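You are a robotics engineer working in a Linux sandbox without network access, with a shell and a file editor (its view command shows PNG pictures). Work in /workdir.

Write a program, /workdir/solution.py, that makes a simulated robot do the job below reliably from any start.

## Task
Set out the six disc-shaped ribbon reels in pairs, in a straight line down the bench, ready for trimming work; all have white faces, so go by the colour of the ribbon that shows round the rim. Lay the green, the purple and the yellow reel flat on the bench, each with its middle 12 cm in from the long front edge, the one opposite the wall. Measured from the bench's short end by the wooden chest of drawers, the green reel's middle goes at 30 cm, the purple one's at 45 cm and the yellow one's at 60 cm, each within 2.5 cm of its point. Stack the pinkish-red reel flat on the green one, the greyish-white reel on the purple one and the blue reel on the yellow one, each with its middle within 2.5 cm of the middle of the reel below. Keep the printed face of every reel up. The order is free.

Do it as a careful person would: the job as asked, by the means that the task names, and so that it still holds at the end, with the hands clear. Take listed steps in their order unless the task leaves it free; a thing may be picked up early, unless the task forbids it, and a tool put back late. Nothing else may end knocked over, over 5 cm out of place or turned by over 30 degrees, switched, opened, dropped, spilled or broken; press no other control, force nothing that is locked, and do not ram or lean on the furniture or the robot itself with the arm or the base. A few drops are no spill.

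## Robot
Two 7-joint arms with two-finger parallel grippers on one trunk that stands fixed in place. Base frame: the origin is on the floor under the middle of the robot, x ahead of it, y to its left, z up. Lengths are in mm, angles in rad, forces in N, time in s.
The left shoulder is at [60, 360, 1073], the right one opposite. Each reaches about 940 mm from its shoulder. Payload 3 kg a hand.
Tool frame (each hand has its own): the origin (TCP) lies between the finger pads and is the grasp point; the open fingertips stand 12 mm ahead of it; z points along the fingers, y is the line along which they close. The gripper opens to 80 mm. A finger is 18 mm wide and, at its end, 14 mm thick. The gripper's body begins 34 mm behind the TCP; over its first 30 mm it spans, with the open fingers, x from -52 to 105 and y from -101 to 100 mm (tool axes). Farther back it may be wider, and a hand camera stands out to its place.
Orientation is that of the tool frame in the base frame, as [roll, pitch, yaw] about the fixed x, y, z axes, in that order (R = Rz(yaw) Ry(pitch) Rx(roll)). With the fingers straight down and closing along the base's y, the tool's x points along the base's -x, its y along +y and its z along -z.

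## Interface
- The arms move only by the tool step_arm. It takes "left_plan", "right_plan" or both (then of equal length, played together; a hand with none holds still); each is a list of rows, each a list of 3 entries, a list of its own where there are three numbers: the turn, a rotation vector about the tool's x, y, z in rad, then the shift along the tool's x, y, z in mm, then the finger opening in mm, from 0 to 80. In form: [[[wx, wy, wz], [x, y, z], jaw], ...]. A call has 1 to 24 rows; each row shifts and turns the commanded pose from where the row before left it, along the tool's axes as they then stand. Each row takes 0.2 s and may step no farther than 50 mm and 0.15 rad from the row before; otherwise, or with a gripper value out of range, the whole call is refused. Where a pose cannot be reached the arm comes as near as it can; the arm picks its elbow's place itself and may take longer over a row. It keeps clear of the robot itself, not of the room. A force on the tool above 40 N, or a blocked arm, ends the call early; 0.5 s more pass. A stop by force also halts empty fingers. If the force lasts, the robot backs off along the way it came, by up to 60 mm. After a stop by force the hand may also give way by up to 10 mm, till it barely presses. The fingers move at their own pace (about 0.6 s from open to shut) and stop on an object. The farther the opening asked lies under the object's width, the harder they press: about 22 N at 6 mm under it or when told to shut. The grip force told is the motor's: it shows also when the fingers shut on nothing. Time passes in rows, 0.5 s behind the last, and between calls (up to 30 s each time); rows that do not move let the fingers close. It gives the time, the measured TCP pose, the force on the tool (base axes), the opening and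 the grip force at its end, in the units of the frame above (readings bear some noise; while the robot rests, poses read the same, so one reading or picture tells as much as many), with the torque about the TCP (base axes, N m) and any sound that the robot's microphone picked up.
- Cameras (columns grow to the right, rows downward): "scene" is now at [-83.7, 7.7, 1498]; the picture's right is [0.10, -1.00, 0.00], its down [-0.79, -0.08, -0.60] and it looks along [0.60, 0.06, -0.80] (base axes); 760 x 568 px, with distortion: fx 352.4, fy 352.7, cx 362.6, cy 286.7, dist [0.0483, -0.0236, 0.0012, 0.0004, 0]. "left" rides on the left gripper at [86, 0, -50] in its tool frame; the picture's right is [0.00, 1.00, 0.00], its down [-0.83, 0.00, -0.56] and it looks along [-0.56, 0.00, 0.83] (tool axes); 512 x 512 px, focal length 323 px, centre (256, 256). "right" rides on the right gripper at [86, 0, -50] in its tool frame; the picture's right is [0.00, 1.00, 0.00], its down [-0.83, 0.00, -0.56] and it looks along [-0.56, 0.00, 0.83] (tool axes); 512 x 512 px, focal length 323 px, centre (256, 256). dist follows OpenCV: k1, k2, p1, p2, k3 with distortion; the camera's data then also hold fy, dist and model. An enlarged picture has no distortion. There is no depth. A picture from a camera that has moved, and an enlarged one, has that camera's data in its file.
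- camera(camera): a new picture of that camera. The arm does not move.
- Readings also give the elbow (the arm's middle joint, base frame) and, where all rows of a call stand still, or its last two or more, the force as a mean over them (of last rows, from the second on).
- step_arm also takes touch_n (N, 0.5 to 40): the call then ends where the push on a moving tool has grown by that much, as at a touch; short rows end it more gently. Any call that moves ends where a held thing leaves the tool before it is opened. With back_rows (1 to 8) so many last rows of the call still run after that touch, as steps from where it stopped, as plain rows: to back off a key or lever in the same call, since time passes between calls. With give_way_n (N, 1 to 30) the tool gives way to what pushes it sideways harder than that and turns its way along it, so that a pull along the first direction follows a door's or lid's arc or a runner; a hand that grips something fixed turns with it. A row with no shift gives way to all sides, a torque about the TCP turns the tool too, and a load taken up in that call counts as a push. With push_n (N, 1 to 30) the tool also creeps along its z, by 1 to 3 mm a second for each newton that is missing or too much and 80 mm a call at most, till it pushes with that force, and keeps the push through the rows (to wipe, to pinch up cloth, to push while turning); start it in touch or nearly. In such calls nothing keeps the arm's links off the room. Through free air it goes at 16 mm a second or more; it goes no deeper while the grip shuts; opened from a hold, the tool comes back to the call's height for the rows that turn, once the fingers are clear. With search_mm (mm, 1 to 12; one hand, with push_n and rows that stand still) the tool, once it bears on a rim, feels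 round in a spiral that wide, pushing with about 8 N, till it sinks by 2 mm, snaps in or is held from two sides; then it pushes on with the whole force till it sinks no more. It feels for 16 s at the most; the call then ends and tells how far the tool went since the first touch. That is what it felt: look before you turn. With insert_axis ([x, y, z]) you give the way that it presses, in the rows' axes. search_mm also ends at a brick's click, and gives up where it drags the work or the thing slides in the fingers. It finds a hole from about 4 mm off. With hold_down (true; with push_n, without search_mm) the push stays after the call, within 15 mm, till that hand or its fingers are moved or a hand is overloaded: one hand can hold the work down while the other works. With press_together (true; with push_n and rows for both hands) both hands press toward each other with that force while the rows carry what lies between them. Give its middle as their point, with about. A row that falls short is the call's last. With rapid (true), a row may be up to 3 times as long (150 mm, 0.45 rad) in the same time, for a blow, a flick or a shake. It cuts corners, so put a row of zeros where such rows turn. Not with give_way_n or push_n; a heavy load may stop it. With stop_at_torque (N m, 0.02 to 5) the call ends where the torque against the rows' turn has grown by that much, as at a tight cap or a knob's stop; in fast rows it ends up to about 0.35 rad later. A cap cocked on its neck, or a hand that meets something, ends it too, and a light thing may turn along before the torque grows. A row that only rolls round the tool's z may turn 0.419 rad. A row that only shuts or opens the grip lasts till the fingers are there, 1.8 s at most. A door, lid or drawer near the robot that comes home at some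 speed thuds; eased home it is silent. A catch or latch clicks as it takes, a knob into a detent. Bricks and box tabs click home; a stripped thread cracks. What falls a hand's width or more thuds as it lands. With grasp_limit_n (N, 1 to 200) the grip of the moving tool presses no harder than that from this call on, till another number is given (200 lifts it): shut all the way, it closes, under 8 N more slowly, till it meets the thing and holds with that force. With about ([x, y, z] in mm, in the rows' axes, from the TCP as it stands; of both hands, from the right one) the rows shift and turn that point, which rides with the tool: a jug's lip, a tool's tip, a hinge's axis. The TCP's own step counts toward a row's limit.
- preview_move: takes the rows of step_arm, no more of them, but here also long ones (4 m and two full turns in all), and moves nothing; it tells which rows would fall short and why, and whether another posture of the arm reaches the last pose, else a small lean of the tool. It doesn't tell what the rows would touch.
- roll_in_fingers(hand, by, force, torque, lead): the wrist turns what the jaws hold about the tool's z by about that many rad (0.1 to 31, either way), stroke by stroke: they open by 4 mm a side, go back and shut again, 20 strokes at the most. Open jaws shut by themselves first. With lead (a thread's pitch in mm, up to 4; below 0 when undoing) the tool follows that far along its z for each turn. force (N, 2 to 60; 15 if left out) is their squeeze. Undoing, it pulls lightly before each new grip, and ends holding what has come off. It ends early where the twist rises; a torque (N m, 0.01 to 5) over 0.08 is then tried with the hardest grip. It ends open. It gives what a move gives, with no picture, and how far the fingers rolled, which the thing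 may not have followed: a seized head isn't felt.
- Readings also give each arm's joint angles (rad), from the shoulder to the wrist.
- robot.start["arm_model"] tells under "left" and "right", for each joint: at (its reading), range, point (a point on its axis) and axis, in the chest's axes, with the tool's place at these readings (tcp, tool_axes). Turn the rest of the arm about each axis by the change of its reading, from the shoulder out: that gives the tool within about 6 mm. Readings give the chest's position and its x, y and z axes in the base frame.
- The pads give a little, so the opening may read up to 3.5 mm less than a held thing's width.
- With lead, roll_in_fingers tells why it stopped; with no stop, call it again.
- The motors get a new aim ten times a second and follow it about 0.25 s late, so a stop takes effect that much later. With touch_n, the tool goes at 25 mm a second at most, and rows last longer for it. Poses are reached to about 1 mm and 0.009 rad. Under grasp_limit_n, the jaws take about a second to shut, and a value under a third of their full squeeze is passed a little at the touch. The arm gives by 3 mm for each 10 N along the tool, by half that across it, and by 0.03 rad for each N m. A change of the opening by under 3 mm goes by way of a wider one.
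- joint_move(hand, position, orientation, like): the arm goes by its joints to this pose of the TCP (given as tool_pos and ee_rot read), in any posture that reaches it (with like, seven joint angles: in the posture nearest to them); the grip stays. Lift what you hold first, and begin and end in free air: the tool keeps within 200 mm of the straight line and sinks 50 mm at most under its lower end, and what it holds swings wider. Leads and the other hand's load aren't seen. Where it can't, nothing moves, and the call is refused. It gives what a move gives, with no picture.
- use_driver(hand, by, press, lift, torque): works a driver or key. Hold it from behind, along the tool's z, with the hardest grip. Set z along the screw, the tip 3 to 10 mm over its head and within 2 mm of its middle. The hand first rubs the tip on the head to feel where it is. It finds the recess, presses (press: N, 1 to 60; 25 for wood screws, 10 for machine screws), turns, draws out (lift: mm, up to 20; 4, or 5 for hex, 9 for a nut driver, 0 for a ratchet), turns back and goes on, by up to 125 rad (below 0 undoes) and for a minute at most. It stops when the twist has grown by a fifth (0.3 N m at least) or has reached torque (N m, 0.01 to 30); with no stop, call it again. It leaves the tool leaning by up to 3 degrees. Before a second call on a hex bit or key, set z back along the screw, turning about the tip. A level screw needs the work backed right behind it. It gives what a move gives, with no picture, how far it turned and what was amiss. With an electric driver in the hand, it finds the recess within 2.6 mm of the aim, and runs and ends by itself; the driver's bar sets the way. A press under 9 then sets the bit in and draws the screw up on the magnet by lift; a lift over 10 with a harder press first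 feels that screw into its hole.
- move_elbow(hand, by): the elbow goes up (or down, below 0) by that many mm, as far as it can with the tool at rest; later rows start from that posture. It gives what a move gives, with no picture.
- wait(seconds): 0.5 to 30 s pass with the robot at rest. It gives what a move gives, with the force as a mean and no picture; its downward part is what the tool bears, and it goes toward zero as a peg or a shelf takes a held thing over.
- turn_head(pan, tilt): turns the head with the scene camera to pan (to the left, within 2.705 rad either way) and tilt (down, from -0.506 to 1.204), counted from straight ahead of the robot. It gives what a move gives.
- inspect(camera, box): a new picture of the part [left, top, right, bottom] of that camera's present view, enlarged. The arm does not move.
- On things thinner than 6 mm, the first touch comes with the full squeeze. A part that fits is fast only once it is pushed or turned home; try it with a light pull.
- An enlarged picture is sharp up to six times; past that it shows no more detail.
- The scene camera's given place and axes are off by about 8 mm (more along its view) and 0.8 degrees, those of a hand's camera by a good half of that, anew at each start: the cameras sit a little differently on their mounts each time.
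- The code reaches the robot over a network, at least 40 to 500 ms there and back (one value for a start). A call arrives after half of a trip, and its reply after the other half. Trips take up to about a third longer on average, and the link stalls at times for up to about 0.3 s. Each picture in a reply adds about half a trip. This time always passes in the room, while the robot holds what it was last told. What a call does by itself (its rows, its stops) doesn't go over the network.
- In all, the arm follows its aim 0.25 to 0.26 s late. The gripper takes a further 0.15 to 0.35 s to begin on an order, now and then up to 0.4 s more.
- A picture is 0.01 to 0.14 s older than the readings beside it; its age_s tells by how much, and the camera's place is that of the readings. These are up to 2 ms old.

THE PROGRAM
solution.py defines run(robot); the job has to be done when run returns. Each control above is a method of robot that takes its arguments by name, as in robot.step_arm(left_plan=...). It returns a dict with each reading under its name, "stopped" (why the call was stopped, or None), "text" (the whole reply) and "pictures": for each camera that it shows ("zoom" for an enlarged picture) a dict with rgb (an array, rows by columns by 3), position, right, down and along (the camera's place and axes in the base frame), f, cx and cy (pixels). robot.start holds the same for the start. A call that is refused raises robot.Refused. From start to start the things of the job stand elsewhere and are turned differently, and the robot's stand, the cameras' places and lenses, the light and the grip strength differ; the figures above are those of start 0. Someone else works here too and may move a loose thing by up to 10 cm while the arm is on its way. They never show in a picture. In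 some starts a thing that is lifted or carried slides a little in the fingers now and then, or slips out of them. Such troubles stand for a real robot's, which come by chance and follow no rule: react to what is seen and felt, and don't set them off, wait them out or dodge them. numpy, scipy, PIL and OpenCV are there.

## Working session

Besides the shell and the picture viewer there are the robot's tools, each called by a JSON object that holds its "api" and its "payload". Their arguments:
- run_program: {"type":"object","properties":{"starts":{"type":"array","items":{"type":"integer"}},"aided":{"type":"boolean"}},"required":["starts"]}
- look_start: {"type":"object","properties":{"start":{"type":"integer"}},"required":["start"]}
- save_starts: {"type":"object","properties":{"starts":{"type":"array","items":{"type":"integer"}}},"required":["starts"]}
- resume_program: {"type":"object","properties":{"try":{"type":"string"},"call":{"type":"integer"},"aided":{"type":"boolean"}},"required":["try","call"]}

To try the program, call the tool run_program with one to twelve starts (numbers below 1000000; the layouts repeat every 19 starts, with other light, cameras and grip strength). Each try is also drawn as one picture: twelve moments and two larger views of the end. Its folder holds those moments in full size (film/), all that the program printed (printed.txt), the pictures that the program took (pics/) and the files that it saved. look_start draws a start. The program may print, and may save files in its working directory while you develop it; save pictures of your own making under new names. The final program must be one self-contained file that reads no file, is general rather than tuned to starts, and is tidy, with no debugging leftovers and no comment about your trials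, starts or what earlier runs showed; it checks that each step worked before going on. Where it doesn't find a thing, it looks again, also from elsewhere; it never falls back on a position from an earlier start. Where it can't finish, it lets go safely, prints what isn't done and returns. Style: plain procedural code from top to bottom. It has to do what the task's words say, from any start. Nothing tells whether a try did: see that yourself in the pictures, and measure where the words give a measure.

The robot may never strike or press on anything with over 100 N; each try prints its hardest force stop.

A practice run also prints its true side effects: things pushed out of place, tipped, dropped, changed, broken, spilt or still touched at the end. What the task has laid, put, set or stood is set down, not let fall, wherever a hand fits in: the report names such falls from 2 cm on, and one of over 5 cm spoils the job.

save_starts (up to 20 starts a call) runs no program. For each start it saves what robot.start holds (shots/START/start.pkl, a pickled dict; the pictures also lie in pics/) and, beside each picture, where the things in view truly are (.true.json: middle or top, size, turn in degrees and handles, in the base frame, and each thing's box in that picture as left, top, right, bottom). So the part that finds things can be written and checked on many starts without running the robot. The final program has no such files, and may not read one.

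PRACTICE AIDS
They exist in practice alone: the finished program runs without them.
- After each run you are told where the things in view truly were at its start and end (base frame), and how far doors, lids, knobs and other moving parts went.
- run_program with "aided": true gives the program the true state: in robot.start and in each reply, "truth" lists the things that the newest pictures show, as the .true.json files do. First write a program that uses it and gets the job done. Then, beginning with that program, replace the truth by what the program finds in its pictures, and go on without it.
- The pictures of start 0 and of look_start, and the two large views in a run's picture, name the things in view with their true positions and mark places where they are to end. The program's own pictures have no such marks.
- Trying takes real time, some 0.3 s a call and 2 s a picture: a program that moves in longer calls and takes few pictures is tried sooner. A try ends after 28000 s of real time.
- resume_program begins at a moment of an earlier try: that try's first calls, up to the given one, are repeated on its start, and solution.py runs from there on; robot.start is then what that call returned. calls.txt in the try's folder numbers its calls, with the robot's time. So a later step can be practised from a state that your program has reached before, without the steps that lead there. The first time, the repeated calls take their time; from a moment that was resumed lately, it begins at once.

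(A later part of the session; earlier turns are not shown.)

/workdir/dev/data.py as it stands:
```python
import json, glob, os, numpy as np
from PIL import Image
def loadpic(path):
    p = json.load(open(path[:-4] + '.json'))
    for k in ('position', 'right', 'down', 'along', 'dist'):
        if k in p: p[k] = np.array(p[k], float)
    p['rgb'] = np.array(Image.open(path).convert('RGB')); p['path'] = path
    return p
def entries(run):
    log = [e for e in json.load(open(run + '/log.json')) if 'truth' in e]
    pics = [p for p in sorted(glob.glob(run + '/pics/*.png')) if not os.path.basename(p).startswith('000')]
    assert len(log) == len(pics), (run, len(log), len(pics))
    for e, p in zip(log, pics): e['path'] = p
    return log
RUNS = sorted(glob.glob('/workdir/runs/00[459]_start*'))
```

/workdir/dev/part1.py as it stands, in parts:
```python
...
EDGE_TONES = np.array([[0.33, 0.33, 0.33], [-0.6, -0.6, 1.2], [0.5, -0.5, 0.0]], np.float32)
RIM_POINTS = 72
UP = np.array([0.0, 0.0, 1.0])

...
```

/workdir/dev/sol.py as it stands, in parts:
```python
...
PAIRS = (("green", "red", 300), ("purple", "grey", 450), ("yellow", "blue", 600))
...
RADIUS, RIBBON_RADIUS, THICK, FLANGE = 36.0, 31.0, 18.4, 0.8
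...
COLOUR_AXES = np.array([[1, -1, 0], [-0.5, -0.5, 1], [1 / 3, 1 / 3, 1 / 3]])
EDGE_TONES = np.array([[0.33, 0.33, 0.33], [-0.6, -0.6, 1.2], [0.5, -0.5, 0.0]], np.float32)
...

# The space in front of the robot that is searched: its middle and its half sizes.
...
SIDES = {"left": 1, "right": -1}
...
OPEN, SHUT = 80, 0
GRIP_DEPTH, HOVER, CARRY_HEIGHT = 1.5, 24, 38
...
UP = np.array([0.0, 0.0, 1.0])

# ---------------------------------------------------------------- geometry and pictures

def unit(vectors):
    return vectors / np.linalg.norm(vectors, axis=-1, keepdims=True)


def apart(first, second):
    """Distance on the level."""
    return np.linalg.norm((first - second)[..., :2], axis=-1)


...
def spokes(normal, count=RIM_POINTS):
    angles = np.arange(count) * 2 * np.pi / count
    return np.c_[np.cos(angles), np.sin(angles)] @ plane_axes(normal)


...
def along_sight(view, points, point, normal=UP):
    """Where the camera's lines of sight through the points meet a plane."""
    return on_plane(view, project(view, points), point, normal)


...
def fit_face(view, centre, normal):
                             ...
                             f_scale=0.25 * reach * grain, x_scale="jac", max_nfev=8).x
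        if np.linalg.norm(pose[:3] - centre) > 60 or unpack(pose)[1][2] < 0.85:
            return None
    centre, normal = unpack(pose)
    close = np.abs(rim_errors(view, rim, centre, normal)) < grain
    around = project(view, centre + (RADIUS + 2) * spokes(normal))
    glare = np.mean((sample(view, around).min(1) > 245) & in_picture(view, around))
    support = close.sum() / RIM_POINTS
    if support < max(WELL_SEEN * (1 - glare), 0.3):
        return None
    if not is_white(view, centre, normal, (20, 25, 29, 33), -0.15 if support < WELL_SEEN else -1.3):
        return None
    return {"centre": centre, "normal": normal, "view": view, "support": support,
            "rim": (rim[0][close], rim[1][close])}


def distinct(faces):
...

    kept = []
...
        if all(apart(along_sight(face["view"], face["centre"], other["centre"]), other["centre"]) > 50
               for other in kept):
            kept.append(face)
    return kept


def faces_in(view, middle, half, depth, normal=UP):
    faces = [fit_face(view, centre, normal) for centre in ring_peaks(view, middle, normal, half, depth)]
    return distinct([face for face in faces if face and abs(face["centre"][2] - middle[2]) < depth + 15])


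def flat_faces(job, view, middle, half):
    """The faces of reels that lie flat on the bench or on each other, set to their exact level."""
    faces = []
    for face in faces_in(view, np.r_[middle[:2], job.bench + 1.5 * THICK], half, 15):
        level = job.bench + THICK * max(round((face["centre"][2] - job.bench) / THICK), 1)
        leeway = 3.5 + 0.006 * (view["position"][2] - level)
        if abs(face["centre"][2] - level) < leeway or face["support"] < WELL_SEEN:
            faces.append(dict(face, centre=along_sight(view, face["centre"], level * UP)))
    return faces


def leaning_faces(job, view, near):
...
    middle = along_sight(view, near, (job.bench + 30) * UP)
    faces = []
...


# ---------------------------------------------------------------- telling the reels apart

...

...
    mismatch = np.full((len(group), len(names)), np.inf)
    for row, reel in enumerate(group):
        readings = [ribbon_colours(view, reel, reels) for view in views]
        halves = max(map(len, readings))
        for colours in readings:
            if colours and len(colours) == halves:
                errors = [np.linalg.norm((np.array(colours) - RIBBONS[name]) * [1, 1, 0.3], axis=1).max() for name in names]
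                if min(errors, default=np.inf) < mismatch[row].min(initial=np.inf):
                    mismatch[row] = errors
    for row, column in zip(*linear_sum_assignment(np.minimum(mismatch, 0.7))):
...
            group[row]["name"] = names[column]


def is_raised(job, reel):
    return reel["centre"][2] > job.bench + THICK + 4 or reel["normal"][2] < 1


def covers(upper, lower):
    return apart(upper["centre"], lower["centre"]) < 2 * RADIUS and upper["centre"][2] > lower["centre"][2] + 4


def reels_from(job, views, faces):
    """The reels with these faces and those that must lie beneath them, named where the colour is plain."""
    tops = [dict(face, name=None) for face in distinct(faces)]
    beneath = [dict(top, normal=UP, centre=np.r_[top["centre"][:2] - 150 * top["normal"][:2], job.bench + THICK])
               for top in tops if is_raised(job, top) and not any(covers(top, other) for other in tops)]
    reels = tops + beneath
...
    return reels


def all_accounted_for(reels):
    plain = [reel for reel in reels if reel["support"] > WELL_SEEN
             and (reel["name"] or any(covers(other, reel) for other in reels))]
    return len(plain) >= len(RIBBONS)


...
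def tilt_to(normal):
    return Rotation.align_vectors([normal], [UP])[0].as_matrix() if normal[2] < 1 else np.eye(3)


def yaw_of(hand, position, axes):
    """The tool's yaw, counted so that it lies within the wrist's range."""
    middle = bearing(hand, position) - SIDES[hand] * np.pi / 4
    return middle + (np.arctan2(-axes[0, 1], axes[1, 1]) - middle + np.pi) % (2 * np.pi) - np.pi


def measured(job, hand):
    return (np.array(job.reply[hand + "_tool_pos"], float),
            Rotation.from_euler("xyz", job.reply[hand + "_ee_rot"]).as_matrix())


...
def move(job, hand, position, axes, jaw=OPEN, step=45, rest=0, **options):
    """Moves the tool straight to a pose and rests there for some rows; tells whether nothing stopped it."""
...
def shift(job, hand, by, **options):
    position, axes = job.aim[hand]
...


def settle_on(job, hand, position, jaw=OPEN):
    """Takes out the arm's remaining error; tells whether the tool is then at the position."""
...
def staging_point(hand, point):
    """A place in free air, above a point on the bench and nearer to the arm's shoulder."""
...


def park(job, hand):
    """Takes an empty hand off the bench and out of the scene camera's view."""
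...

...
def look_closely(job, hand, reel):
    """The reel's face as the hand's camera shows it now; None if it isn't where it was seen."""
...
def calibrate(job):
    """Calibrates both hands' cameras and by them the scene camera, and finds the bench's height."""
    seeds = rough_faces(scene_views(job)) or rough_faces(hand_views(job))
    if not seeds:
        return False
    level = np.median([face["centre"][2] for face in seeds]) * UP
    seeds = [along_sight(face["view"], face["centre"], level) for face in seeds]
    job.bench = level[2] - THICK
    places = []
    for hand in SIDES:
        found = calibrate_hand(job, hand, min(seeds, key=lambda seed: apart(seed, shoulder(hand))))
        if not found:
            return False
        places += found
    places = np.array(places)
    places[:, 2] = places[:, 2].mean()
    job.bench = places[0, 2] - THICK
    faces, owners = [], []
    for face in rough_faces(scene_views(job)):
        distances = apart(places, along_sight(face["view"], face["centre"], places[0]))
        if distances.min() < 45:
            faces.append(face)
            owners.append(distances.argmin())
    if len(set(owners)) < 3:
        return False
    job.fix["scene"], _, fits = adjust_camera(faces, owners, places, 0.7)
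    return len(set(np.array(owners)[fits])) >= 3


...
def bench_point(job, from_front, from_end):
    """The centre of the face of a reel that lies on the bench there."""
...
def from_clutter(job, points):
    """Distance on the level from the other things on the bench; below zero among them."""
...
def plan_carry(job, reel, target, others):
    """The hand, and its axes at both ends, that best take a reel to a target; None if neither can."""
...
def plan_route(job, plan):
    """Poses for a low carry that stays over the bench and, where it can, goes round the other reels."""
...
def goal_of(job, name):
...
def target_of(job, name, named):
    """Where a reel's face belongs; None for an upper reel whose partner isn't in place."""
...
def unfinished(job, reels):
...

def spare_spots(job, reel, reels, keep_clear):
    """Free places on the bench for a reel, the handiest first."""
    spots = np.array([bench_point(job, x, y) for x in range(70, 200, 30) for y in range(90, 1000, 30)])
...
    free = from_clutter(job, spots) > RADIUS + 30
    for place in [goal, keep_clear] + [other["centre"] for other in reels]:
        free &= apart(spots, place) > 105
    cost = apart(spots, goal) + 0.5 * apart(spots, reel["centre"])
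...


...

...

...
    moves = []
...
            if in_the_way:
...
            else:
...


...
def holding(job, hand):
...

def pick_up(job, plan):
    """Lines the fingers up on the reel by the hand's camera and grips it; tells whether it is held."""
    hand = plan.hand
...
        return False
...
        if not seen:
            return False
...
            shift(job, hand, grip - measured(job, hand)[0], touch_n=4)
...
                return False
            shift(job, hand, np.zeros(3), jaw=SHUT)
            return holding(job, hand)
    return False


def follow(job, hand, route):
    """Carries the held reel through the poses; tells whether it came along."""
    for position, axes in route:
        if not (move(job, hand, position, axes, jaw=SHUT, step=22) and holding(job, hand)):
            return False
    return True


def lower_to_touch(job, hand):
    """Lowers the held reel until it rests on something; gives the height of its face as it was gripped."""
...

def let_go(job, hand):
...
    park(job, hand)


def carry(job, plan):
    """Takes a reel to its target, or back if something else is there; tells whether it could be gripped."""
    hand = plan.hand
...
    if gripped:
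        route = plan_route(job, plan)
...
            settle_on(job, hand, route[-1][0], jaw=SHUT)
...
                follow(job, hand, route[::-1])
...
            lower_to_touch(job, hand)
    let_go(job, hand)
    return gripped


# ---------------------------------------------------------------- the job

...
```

```bash
cd /workdir/dev; python3 - <<'E'
s=open('sol.py').read()
def rep(a,b):
    global s
    assert s.count(a)==1,(s.count(a),a)
    s=s.replace(a,b)
def between(a,b,new):
    global s
    i=s.index(a); j=s.index(b,i); s=s[:i]+new+s[j:]
between('RIBBONS = {','COLOUR_AXES','''RIBBONS = {"green": (-0.4, -0.17, -1.4), "red": (0.88, -0.25, -1.05), "purple": (0.24, 0.26, -1.45),
           "grey": (0.03, -0.1, -0.65), "yellow": (0.21, -1.0, -1.1), "blue": (-0.29, 0.43, -1.2)}
''')
between('def distinct','def faces_in','''def distinct(faces):
    """Of faces that cover each other in their pictures, keeps the best: well supported, flat, seen from near."""
    def merit(face):
        distance = np.linalg.norm(face["centre"] - face["view"]["position"])
        return face["support"] + 0.05 * (face["normal"][2] == 1) - distance / 20000

    kept = []
    for face in sorted(faces, key=merit, reverse=True):
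        if all(apart(along_sight(face["view"], face["centre"], other["centre"]), other["centre"]) > 50
               for other in kept):
            kept.append(face)
    return kept


''')
between('def leaning_faces','# ------','''def leaning_faces(job, view, near):
    """The faces of reels near a place that lean on another reel, none lower than the bench allows."""
    middle = along_sight(view, near, (job.bench + 30) * UP)
    faces = []
    for downhill in spokes(UP, 10):
        for face in faces_in(view, middle, (80, 80), 20, unit(UP + 0.34 * downhill)):
            lowest = job.bench + THICK * face["normal"][2] + RADIUS * np.linalg.norm(face["normal"][:2])
            if face["support"] > WELL_SEEN and face["normal"][2] < 0.995 and -16 < face["centre"][2] - lowest < 25:
                faces.append(dict(face, centre=along_sight(view, face["centre"], max(face["centre"][2], lowest) * UP)))
    return distinct(faces)


''')
s=s.replace('RIM_POINTS = 72\n','RIM_POINTS, WELL_SEEN = 72, 0.72\n')
s=s.replace('max(0.72 * (1 - glare)','max(WELL_SEEN * (1 - glare)').replace('support < 0.72','support < WELL_SEEN').replace('face["support"] < 0.72','face["support"] < WELL_SEEN').replace('reel["support"] > 0.72','reel["support"] > WELL_SEEN')
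rep('def name_by_colour(views, group, reels, names):','def name_by_colour(views, group, reels, leeway):')
rep('''    """Gives each reel of the group one of the names at most, by the view that shows its ribbon most plainly."""
''','''    """Shares out the unused names among the group, each reel by the view that shows its ribbon most plainly."""
    names = [name for name in RIBBONS if all(reel["name"] != name for reel in reels)]
''')
rep('if mismatch[row, column] < 0.5:','if mismatch[row, column] < leeway:')
between('    for group in (tops, beneath):','    return reels\n','''    name_by_colour(views, tops, reels, 0.48)
    name_by_colour(views, beneath, reels, 0.35)
''')
between('def spare_spots','# ------','''def spare_spots(job, reel, reels, keep_clear):
    """Free places on the bench for a reel, the handiest first."""
    spots = np.array([bench_point(job, x, y) for x in range(70, 200, 30) for y in range(90, 1000, 30)])
    goal = goal_of(job, reel["name"]) if reel["name"] else reel["centre"]
    free = from_clutter(job, spots) > RADIUS + 30
    for place in [goal, keep_clear] + [other["centre"] for other in reels]:
        free &= apart(spots, place) > 105
    cost = apart(spots, goal) + 0.5 * apart(spots, reel["centre"])
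    cost += 100 * np.any([apart(spots, goal_of(job, pair[0])) < 105 for pair in PAIRS], axis=0)
    return spots[free][cost[free].argsort()]


def helpful_moves(job, reels):
    """Moves (reel, target) that would further the job, in the order in which they should be tried."""
    def aside(group, keep_clear):
        return [(reel, spot) for reel in group for spot in spare_spots(job, reel, reels, keep_clear)]

    def near(place, distance, reel):
        return [other for other in movable if other is not reel and apart(other["centre"], place) < distance]

    named, todo = {reel["name"]: reel for reel in reels}, unfinished(job, reels)
    movable = [reel for reel in reels if not any(covers(other, reel) for other in reels)
               and (reel["name"] in todo or not reel["name"] and from_clutter(job, reel["centre"][None])[0] > 20)]
    moves = []
    for reel in movable:
        if is_raised(job, reel):
            moves += aside([reel], reel["centre"])
    for name in todo:
        reel, target = named.get(name), target_of(job, name, named)
        if target is not None and any(other is reel for other in movable):
            in_the_way = near(target, 2 * RADIUS + 15, reel)
            if in_the_way:
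                moves += aside(in_the_way, target)
            else:
                moves += [(reel, target)] + aside([reel] + near(reel["centre"], 100, reel), target)
    for reel in movable:
        if not reel["name"]:
            moves += aside([reel], reel["centre"])
    return moves


def next_plan(job, reels):
    for reel, target in helpful_moves(job, reels):
        plan = plan_carry(job, reel, target, [other for other in reels if other is not reel])
        if plan:
            return plan
    return None


''')
between('def pick_up','def follow','''def pick_up(job, plan):
    """Lines the fingers up on the reel by the hand's camera and grips it; tells whether it is held."""
    hand = plan.hand
    if not move(job, hand, staging_point(hand, plan.reel["centre"]), tilt_to(plan.reel["normal"]) @ plan.pick):
        return False
    for height in (2.5 * HOVER, HOVER, HOVER, HOVER):
        centre, normal = plan.reel["centre"], plan.reel["normal"]
        hover = centre + (height - GRIP_DEPTH) * normal
        arrived = move(job, hand, hover, tilt_to(normal) @ plan.pick, rest=1, touch_n=6)
        seen = arrived and (height > HOVER or settle_on(job, hand, hover)) and look_closely(job, hand, plan.reel)
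        if not seen:
            return False
        plan.reel = seen
        if height == HOVER and np.linalg.norm(seen["centre"] - centre) < 2.5 and seen["normal"] @ normal > 0.997:
            grip = seen["centre"] - GRIP_DEPTH * normal
            shift(job, hand, grip - measured(job, hand)[0], touch_n=4)
            if (measured(job, hand)[0] - grip) @ normal > 4:
                return False
            shift(job, hand, np.zeros(3), jaw=SHUT)
            return holding(job, hand)
    return False


''')
between('def let_go','# ------','''def let_go(job, hand):
    shift(job, hand, np.zeros(3), jaw=OPEN)
    park(job, hand)


def carry(job, plan):
    """Takes a reel to its target, or back if something else is there; tells whether it could be gripped."""
    hand = plan.hand
    gripped, resting = pick_up(job, plan), False
    if gripped:
        route = plan_route(job, plan)
        if follow(job, hand, route):
            settle_on(job, hand, route[-1][0], jaw=SHUT)
            resting = holding(job, hand) and lower_to_touch(job, hand) < plan.target[2] + 13
            if holding(job, hand) and not resting:
                follow(job, hand, route[::-1])
        if holding(job, hand) and not resting:
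            lower_to_touch(job, hand)
    let_go(job, hand)
    return gripped


''')
rep('''        for hand in SIDES:
            let_go(job, hand)
''','''        for hand in SIDES:
            if holding(job, hand):
                lower_to_touch(job, hand)
            let_go(job, hand)
''')
open('sol.py','w').write(s)
E
cat > hook.py <<'E'


# ---- development log
import json as _json, time as _time
_LOG = open("log.txt", "w")
def _say(job, *a):
    print(f"{job.reply.get('t', 0):6.0f}", *a, file=_LOG, flush=True)
def _r(v): return np.round(v, 1).tolist()
def _desc(r): return f"{r.get('name')}{_r(r['centre'])}" + (f" n{np.round(r['normal'][:2], 2).tolist()}" if r['normal'][2] < 1 else "") + (f" s{r['support']:.2f}" if r['support'] < 0.9 else "")
def _wrap(name, text):
    f = globals()[name]
    def g(job, *a, **k):
        t0 = _time.process_time()
        out = f(job, *a, **k)
        t = text(job, out, *a)
        if t is not None: _say(job, name, t, f"[{_time.process_time() - t0:.0f}s]" if _time.process_time() - t0 > 4 else "")
        return out
    globals()[name] = g
_wrap("survey", lambda job, out: " ".join(map(_desc, out)))
_wrap("hand_views", lambda job, out: "")
_wrap("calibrate_hand", lambda job, out, hand, near: f"{hand} {_r(out)}")
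_wrap("calibrate", lambda job, out: f"{out} bench {job.bench:.1f}")
_wrap("measure_bench", lambda job, out: f"{out} {_r(job.corner)}")
_wrap("next_plan", lambda job, p, reels: p and f"{p.hand} {_desc(p.reel)} -> {_r(p.target)} cost {p.cost:.0f} lean {np.degrees(np.arccos(-p.pick[2, 2])):.0f} yaw {np.degrees(yaw_of(p.hand, p.reel['centre'], p.pick)):.0f} {np.degrees(yaw_of(p.hand, p.target, p.place)):.0f}" or "none")
_wrap("look_closely", lambda job, out, hand, reel: _desc(out) if out else "NONE")
_wrap("settle_on", lambda job, out, hand, p: None if out else f"FAIL {_r(measured(job, hand)[0] - p)}")
_wrap("pick_up", lambda job, out, p: f"{out} w {job.reply[p.hand + '_gripper_width']} z {job.reply[p.hand + '_tool_pos'][2]}")
_wrap("plan_route", lambda job, out, p: str([_r(x[0]) for x in out]))
_wrap("lower_to_touch", lambda job, out, hand: f"{out:.1f} w {job.reply[hand + '_gripper_width']}")
_wrap("move", lambda job, out, hand, *a: None if out or "changed" in job.reply["stopped"] else "STOP " + job.reply["stopped"][:90])
E
cat sol.py hook.py > ../solution.py; OMP_NUM_THREADS=1 timeout 500 python3 t7.py | grep -v -E "start(2|50) "
```

```text
4_start7 6 n6 True t1 ['purple d5 tilt 0/0 s1.00']
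4_start7 7 n6 True t1 ['purple d5 tilt 0/0 s1.00']
4_start7 8 n6 True t1 ['purple d5 tilt 0/0 s1.00']
_start12 8 n6 False t27 ['None d3 tilt 21/23 s1.00', 'blue d1 tilt 17/17 s1.00', 'grey d19 tilt 0/0 s1.00', 'None d1 tilt 0/0 s1.00']
_start16 3 n6 True t1 ['None d3 tilt 0/0 s1.00']
_start16 4 n6 True t1 ['None d4 tilt 0/0 s1.00']
_start16 5 n6 True t1 ['None d3 tilt 0/0 s1.00']
_start16 6 n6 True t1 ['None d4 tilt 0/0 s1.00']
_start16 7 n6 True t1 ['None d4 tilt 0/0 s1.00']
_start16 8 n6 False t17 ['blue d1 tilt 17/18 s1.00', 'None d2 tilt 24/23 s0.76', 'grey d19 tilt 0/0 s1.00', 'None d8 tilt 0/0 s0.76']
5_start3 6 n6 True t1 ['purple d4 tilt 0/0 s1.00']
5_start3 7 n6 True t2 ['purple d4 tilt 0/0 s1.00']
5_start3 8 n6 True t1 ['purple d4 tilt 0/0 s1.00']
5_start3 9 n6 False t20 ['blue d1 tilt 17/17 s1.00', 'None d1 tilt 22/22 s0.96', 'grey d19 tilt 0/0 s1.00']
5_start5 5 n6 True t2 ['None d9 tilt 0/0 s1.00']
5_start5 6 n6 True t1 ['None d9 tilt 0/0 s1.00']
5_start5 7 n6 True t1 ['None d5 tilt 0/0 s1.00', 'None d9 tilt 0/0 s1.00']
5_start5 8 n6 False t19 ['blue d1 tilt 18/19 s1.00', 'None d5 tilt 20/20 s0.96', 'None d19 tilt 0/0 s1.00', 'grey d12 tilt 0/0 s0.96']
5_start8 9 n6 True t25 ['grey d1 tilt 19/19 s1.00', 'blue d1 tilt 18/19 s1.00', 'None d19 tilt 0/0 s0.97']
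5_start9 3 n6 True t1 ['None d3 tilt 0/0 s1.00']
5_start9 4 n6 True t1 ['None d3 tilt 0/0 s1.00']
5_start9 5 n6 True t1 ['None d3 tilt 0/0 s1.00']
5_start9 6 n6 True t2 ['None d3 tilt 0/0 s1.00']
5_start9 7 n6 True t1 ['None d3 tilt 0/0 s1.00']
5_start9 8 n6 True t2 ['None d3 tilt 0/0 s1.00']
5_start9 9 n5 False t22 ['blue d5 tilt 8/9 s0.99', 'grey d19 tilt 0/0 s1.00']
_start31 8 n6 True t24 ['blue d5 tilt 9/8 s1.00', 'grey d1 tilt 21/21 s0.85', 'None d19 tilt 0/0 s1.00']
_start44 8 n6 False t20 ['grey d0 tilt 24/25 s1.00', 'None d1 tilt 21/21 s0.93', 'None d19 tilt 0/0 s0.97', 'None d3 tilt 0/0 s0.93']
_start47 9 n6 True t15 ['yellow d1 tilt 23/24 s1.00']
_start47 11 n6 True t1 ['None d19 tilt 0/0 s0.75']
_start47 12 n5 False t21 []
_start47 13 n6 True t15 ['blue d2 tilt 23/23 s1.00', 'None d15 tilt 0/0 s1.00']
_start59 8 n6 True t17 ['blue d1 tilt 19/20 s1.00', 'grey d4 tilt 23/23 s0.90', 'None d19 tilt 0/0 s1.00', 'None d10 tilt 0/0 s0.90']
```

{"api": "run_program", "payload": {"starts": [4,6]}}

```text
start 4: the program ran to its end; ended at 415 s after 204 calls; force stops 0; side effects: none; picture: runs/010_start4/film.png
truly, at the start (base frame, mm): ribbon reel middle [669.0, -362.0, 789.0], turned -96.0 degrees; bench front strip top [720.0, 400.0, 780.0], turned -90.0 degrees; ribbon reel middle [679.0, 249.0, 789.0], turned -152.0 degrees; ribbon reel middle [810.0, 200.0, 789.0], turned -90.0 degrees; ribbon reel middle [810.0, 20.0, 789.0], turned -90.0 degrees; ribbon reel middle [688.0, 394.0, 789.0], turned -135.0 degrees; ribbon reel middle [797.0, 362.0, 789.0], turned 173.0 degrees; iron heat dial middle [905.0, -300.0, 865.0], turned to 0.0 degrees (shut 0.0, open 270.0)
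truly, at the end (base frame, mm): ribbon reel middle [710.0, -202.0, 789.0], turned -82.0 degrees; bench front strip top [720.0, 400.0, 780.0], turned -90.0 degrees; ribbon reel middle [709.0, -50.0, 789.0], turned -175.0 degrees; ribbon reel middle [709.0, 99.0, 789.0], turned -100.0 degrees; ribbon reel middle [711.0, -202.0, 808.0], turned -113.0 degrees; ribbon reel middle [710.0, -51.0, 808.0], turned -170.0 degrees; ribbon reel middle [708.0, 100.0, 808.0], turned 151.0 degrees
truly, parts that move: iron heat dial turns from 0 (shut) to 270 (open) degrees: 0 at the start, 0 to 0 on the way, 0 at the end; front machine stitch dial turns from 0 (shut) to 180 (open) degrees: 0 at the start, 0 to 0 on the way, 0 at the end; front machine stitch length dial turns from 0 (shut) to 120 (open) degrees: 40 at the start, 40 to 40 on the way, 40 at the end; front machine reverse lever slides from 0 (shut) to 13 (open) mm: -0 at the start, -0 to -0 on the way, -0 at the end; sewing pedal turns from 0 (shut) to 10 (open) degrees: -0 at the start, -0 to -0 on the way, -0 at the end; front machine power switch turns from 0 (shut) to 24 (open) degrees: -0 at the start, -0 to -0 on the way, -0 at the end; tweezers leg turns from 0 (shut) to 3 (open) degrees: -0 at the start, -0 to -0 on the way, -0 at the end; front machine handwheel turns from 0 (shut) to 360 (open) degrees: -0 at the start, -0 to -0 on the way, -0 at the end
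solution.py:903: RuntimeWarning: invalid value encountered in arccos
  _wrap("next_plan", lambda job, p, reels: p and f"{p.hand} {_desc(p.reel)} -> {_r(p.target)} cost {p.cost:.0f} lean {np.degrees(np.arccos(-p.pick[2, 2])):.0f} yaw {np.degrees(yaw_of(p.hand, p.reel['centre'], p.pick)):.0f} {np.degrees(yaw_of(p.hand, p.target, p.place)):.0f}" or "none")
Done: all three pairs are in place.

start 6: the program ran to its end; ended at 357 s after 180 calls; force stops 0; side effects: none; picture: runs/010_start6/film.png
truly, at the start (base frame, mm): ribbon reel middle [689.0, -256.0, 789.0], turned -66.0 degrees; bench front strip top [720.0, 400.0, 780.0], turned -90.0 degrees; ribbon reel middle [670.0, 230.0, 789.0], turned -90.0 degrees; ribbon reel middle [789.0, 200.0, 789.0], turned -48.0 degrees; ribbon reel middle [812.0, 70.0, 789.0], turned 90.0 degrees; ribbon reel middle [668.0, 346.0, 789.0], turned 17.0 degrees; ribbon reel middle [794.0, 315.0, 789.0], turned 171.0 degrees; iron heat dial middle [905.0, -300.0, 865.0], turned to 0.0 degrees (shut 0.0, open 270.0); iron middle [905.0, -285.0, 862.0], turned -90.0 degrees
truly, at the end (base frame, mm): ribbon reel middle [710.0, -200.0, 789.0], turned -62.0 degrees; bench front strip top [720.0, 400.0, 780.0], turned -90.0 degrees; ribbon reel middle [707.0, -53.0, 789.0], turned -110.0 degrees; ribbon reel middle [709.0, 101.0, 789.0], turned -57.0 degrees; ribbon reel middle [711.0, -201.0, 808.0], turned 99.0 degrees; ribbon reel middle [706.0, -52.0, 808.0], turned -15.0 degrees; ribbon reel middle [709.0, 101.0, 808.0], turned 153.0 degrees
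truly, parts that move: iron heat dial turns from 0 (shut) to 270 (open) degrees: 0 at the start, 0 to 0 on the way, 0 at the end; front machine stitch dial turns from 0 (shut) to 180 (open) degrees: 0 at the start, 0 to 0 on the way, 0 at the end; front machine stitch length dial turns from 0 (shut) to 120 (open) degrees: 40 at the start, 40 to 40 on the way, 40 at the end; front machine reverse lever slides from 0 (shut) to 13 (open) mm: -0 at the start, -0 to -0 on the way, -0 at the end; front machine bobbin cover slides from 0 (shut) to 32 (open) mm: 0 at the start, 0 to 0 on the way, 0 at the end; tweezers leg turns from 0 (shut) to 3 (open) degrees: -0 at the start, -0 to -0 on the way, -0 at the end; sewing pedal turns from 0 (shut) to 10 (open) degrees: -0 at the start, -0 to -0 on the way, -0 at the end; front machine power switch turns from 0 (shut) to 24 (open) degrees: -0 at the start, -0 to -0 on the way, -0 at the end
Done: all three pairs are in place.
```

View /workdir/runs/010_start4/film.png

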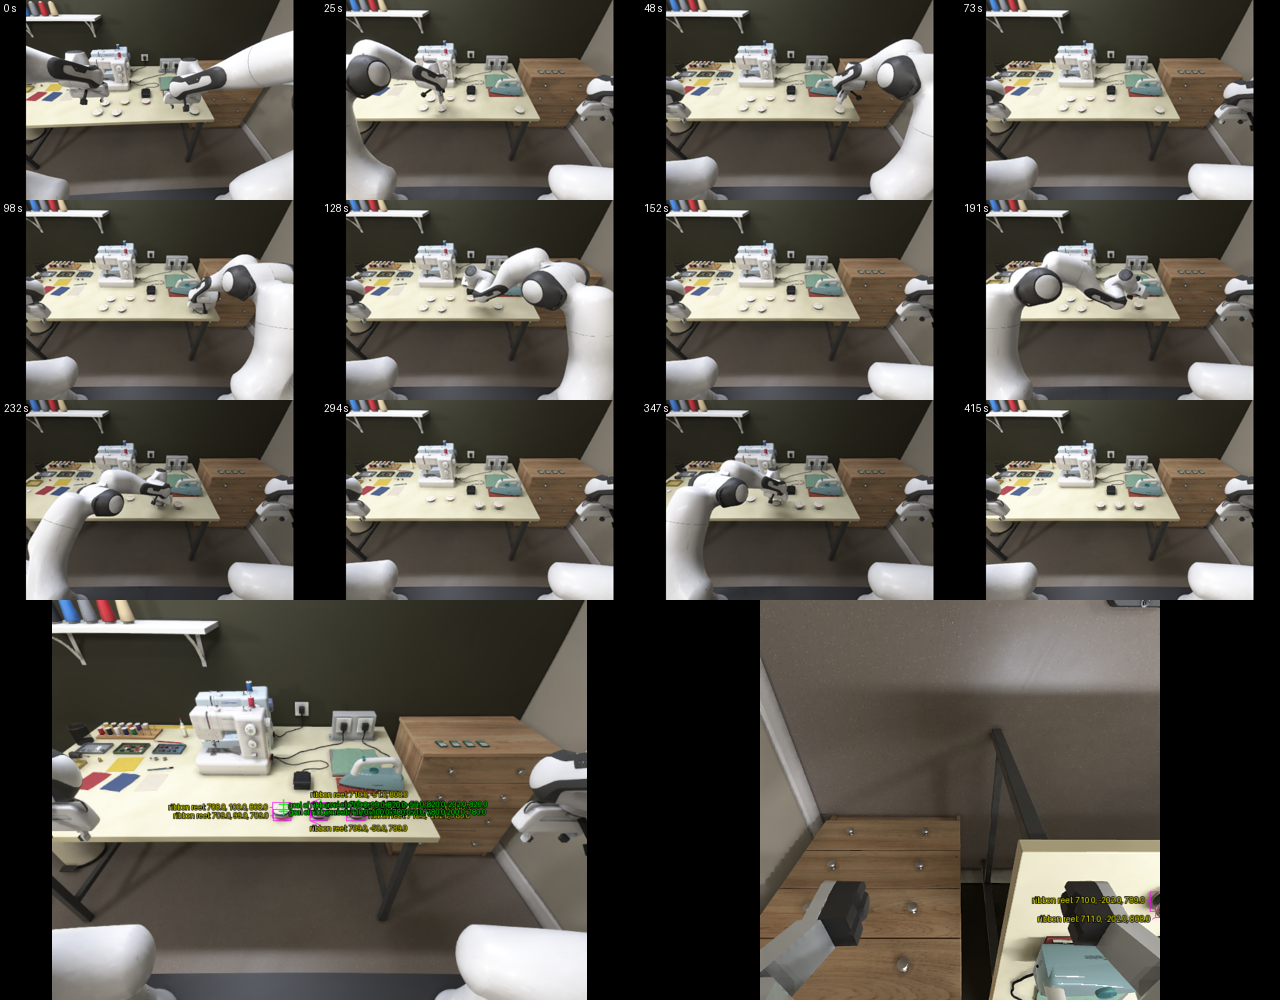

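```bash
cd /workdir; grep -v survey runs/010_start4/log.txt | cut -c1-170; grep survey runs/010_start4/log.txt | tail -1
```

```text
    40 calibrate_hand left [[679.8, 249.2, 796.8], [688.8, 394.2, 796.8], [797.7, 362.1, 796.8], [810.9, 200.1, 796.8]] [5s]
    68 calibrate_hand right [[670.2, -362.8, 797.8]] 
    68 calibrate True bench 778.6 [15s]
    68 measure_bench True [590.0, -500.0, 778.6] 
    68 next_plan right green[670.2, -362.7, 797.0] -> [710.0, -200.0, 797.0] cost 0 lean 0 yaw -0 14 
    91 look_closely None[670.6, -363.0, 797.0] 
    96 look_closely None[670.8, -363.1, 797.0] 
   100 pick_up True w 70.4 z 794.5 
   100 plan_route [[670.8, -363.1, 833.5], [690.4, -281.5, 833.5], [710.0, -200.0, 833.5]] 
   110 lower_to_touch 795.9 w 70.4 
   118 next_plan right red[811.2, 19.7, 797.0] -> [710.7, -202.2, 815.4] cost 87 lean 35 yaw 167 144 
   135 look_closely NONE 
   135 pick_up False w 80.3 z 854.5 
   150 next_plan left red[811.1, 19.7, 797.0] -> [710.7, -202.3, 815.4] cost 93 lean 35 yaw -184 -211 
   168 look_closely None[811.9, 20.1, 797.0] 
   172 look_closely None[811.6, 20.0, 797.0] 
   176 pick_up True w 71.0 z 796.0 
   176 plan_route [[811.6, 20.0, 833.5], [761.2, -91.1, 833.5], [710.7, -202.3, 833.5]] 
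   186 lower_to_touch 816.1 w 70.6 
   199 next_plan left purple[679.8, 249.0, 797.0] -> [710.0, -50.0, 797.0] cost 0 lean 0 yaw -10 -32 
   214 look_closely None[679.5, 249.3, 797.0] 
   220 look_closely None[679.2, 249.3, 797.0] 
   224 pick_up True w 70.2 z 795.6 
   224 plan_route [[679.2, 249.3, 833.5], [686.9, 174.5, 833.5], [710.0, -50.0, 833.5]] 
   236 lower_to_touch 797.1 w 70.2 
   246 next_plan left grey[688.9, 394.4, 797.0] -> [709.7, -49.9, 815.4] cost 28 lean 0 yaw 3 -32 
   261 look_closely None[688.8, 394.3, 797.0] 
   268 look_closely None[688.3, 394.1, 797.0] 
   272 pick_up True w 70.8 z 796.6 
   272 plan_route [[688.3, 394.1, 833.5], [699.0, 172.1, 833.5], [709.7, -49.9, 833.5]] 
   284 lower_to_touch 816.9 w 70.8 
   293 next_plan left yellow[810.9, 200.1, 797.0] -> [710.0, 100.0, 797.0] cost 0 lean 0 yaw -12 -22 
   307 look_closely None[810.7, 200.3, 797.0] 
   312 look_closely None[810.4, 200.4, 797.0] 
   316 pick_up True w 69.9 z 795.1 
   316 plan_route [[810.4, 200.4, 833.5], [785.3, 175.3, 833.5], [710.0, 100.0, 833.5]] 
   322 move STOP stopped in row 7 (left hand): the held thing left the tool; the commanded pose is now the  
   331 next_plan left yellow[748.7, 138.5, 797.0] -> [710.0, 100.0, 797.0] cost 0 lean nan yaw -18 -22 
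   344 look_closely None[748.3, 138.9, 797.0] 
   351 look_closely None[748.2, 139.0, 797.0] 
   355 pick_up True w 70.1 z 794.8 
   355 plan_route [[748.2, 139.0, 833.5], [719.5, 109.7, 833.5], [710.0, 100.0, 833.5]] 
   363 lower_to_touch 796.5 w 70.1 
   372 next_plan left blue[797.7, 362.3, 797.0] -> [709.4, 99.1, 815.4] cost 28 lean 0 yaw 0 -22 
   385 look_closely None[797.6, 362.2, 797.0] 
   389 look_closely None[797.6, 362.0, 797.0] 
   394 pick_up True w 70.2 z 795.0 
   394 plan_route [[797.6, 362.0, 833.5], [775.5, 296.3, 833.5], [709.4, 99.1, 833.5]] 
   405 lower_to_touch 815.0 w 70.2 
   414 survey grey[711.0, -51.6, 815.4] blue[708.5, 100.4, 815.4] red[712.1, -202.4, 815.4] purple[711.0, -51.6, 797.0] yellow[708.5, 100.4, 797.0] green[712.1, -202.4, 797.0] 
```

```bash
cd /workdir; ls runs/010_start4/pics | grep right.png | tr '\n' ' '; head -3 runs/010_start4/calls.txt; grep -E "NONE|FAIL|STOP|next_plan|hand_views" runs/010_start6/log.txt | cut -c1-150; ls -l --time-style=full-iso runs/010_start4/log.txt runs/010_start6/log.txt runs/010_start4/film.png solution.py; cd dev; python3 - <<'E'
from data import *
ps=sorted(glob.glob('/workdir/runs/010_start4/pics/*_right.png'))[-3:]
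W=Image.new('RGB',(1536,512))
for i,p in enumerate(ps): W.paste(Image.open(p).convert('RGB'),(512*i,0))
W.save('/tmp/v.png')
E
```

```text
000_right.png 027_right.png 030_right.png 033_right.png 035_right.png 038_right.png 040_right.png 060_right.png 063_right.png 087_right.png 1 2.7 s step_arm
2 5.9 s step_arm
3 7.2 s turn_head
    68 next_plan right green[688.8, -256.7, 798.4] -> [708.0, -200.0, 798.4] cost 0 lean 0 yaw 9 14 
   120 next_plan left red[812.3, 69.4, 798.4] -> [709.8, -200.9, 816.8] cost 109 lean 40 yaw -171 -191 
   136 look_closely NONE 
   149 next_plan right red[812.5, -19.1, 798.4] -> [709.8, -200.9, 816.8] cost 62 lean 15 yaw 14 24 
   190 next_plan left purple[670.3, 229.7, 798.4] -> [708.0, -50.0, 798.4] cost 0 lean 0 yaw -12 -32 
   233 next_plan left grey[668.7, 345.9, 798.4] -> [706.5, -52.9, 816.8] cost 28 lean 0 yaw -1 -33 
   276 next_plan left yellow[789.4, 199.6, 798.4] -> [708.0, 100.0, 798.4] cost 0 lean 0 yaw -12 -22 
   315 next_plan left blue[794.5, 314.7, 798.4] -> [709.4, 101.0, 816.8] cost 28 lean 0 yaw -4 -22 
-rw-r--r-- 1 agent agent 1196815 1970-01-01 00:00:00.000000000 +0000 runs/010_start4/film.png
-rw-r--r-- 1 agent agent    4765 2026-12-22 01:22:12.411240620 +0000 runs/010_start4/log.txt
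-rw-r--r-- 1 agent agent    4164 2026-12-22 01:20:59.359240620 +0000 runs/010_start6/log.txt
-rw-r--r-- 1 agent agent   43276 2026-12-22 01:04:17.771240620 +0000 solution.py
```

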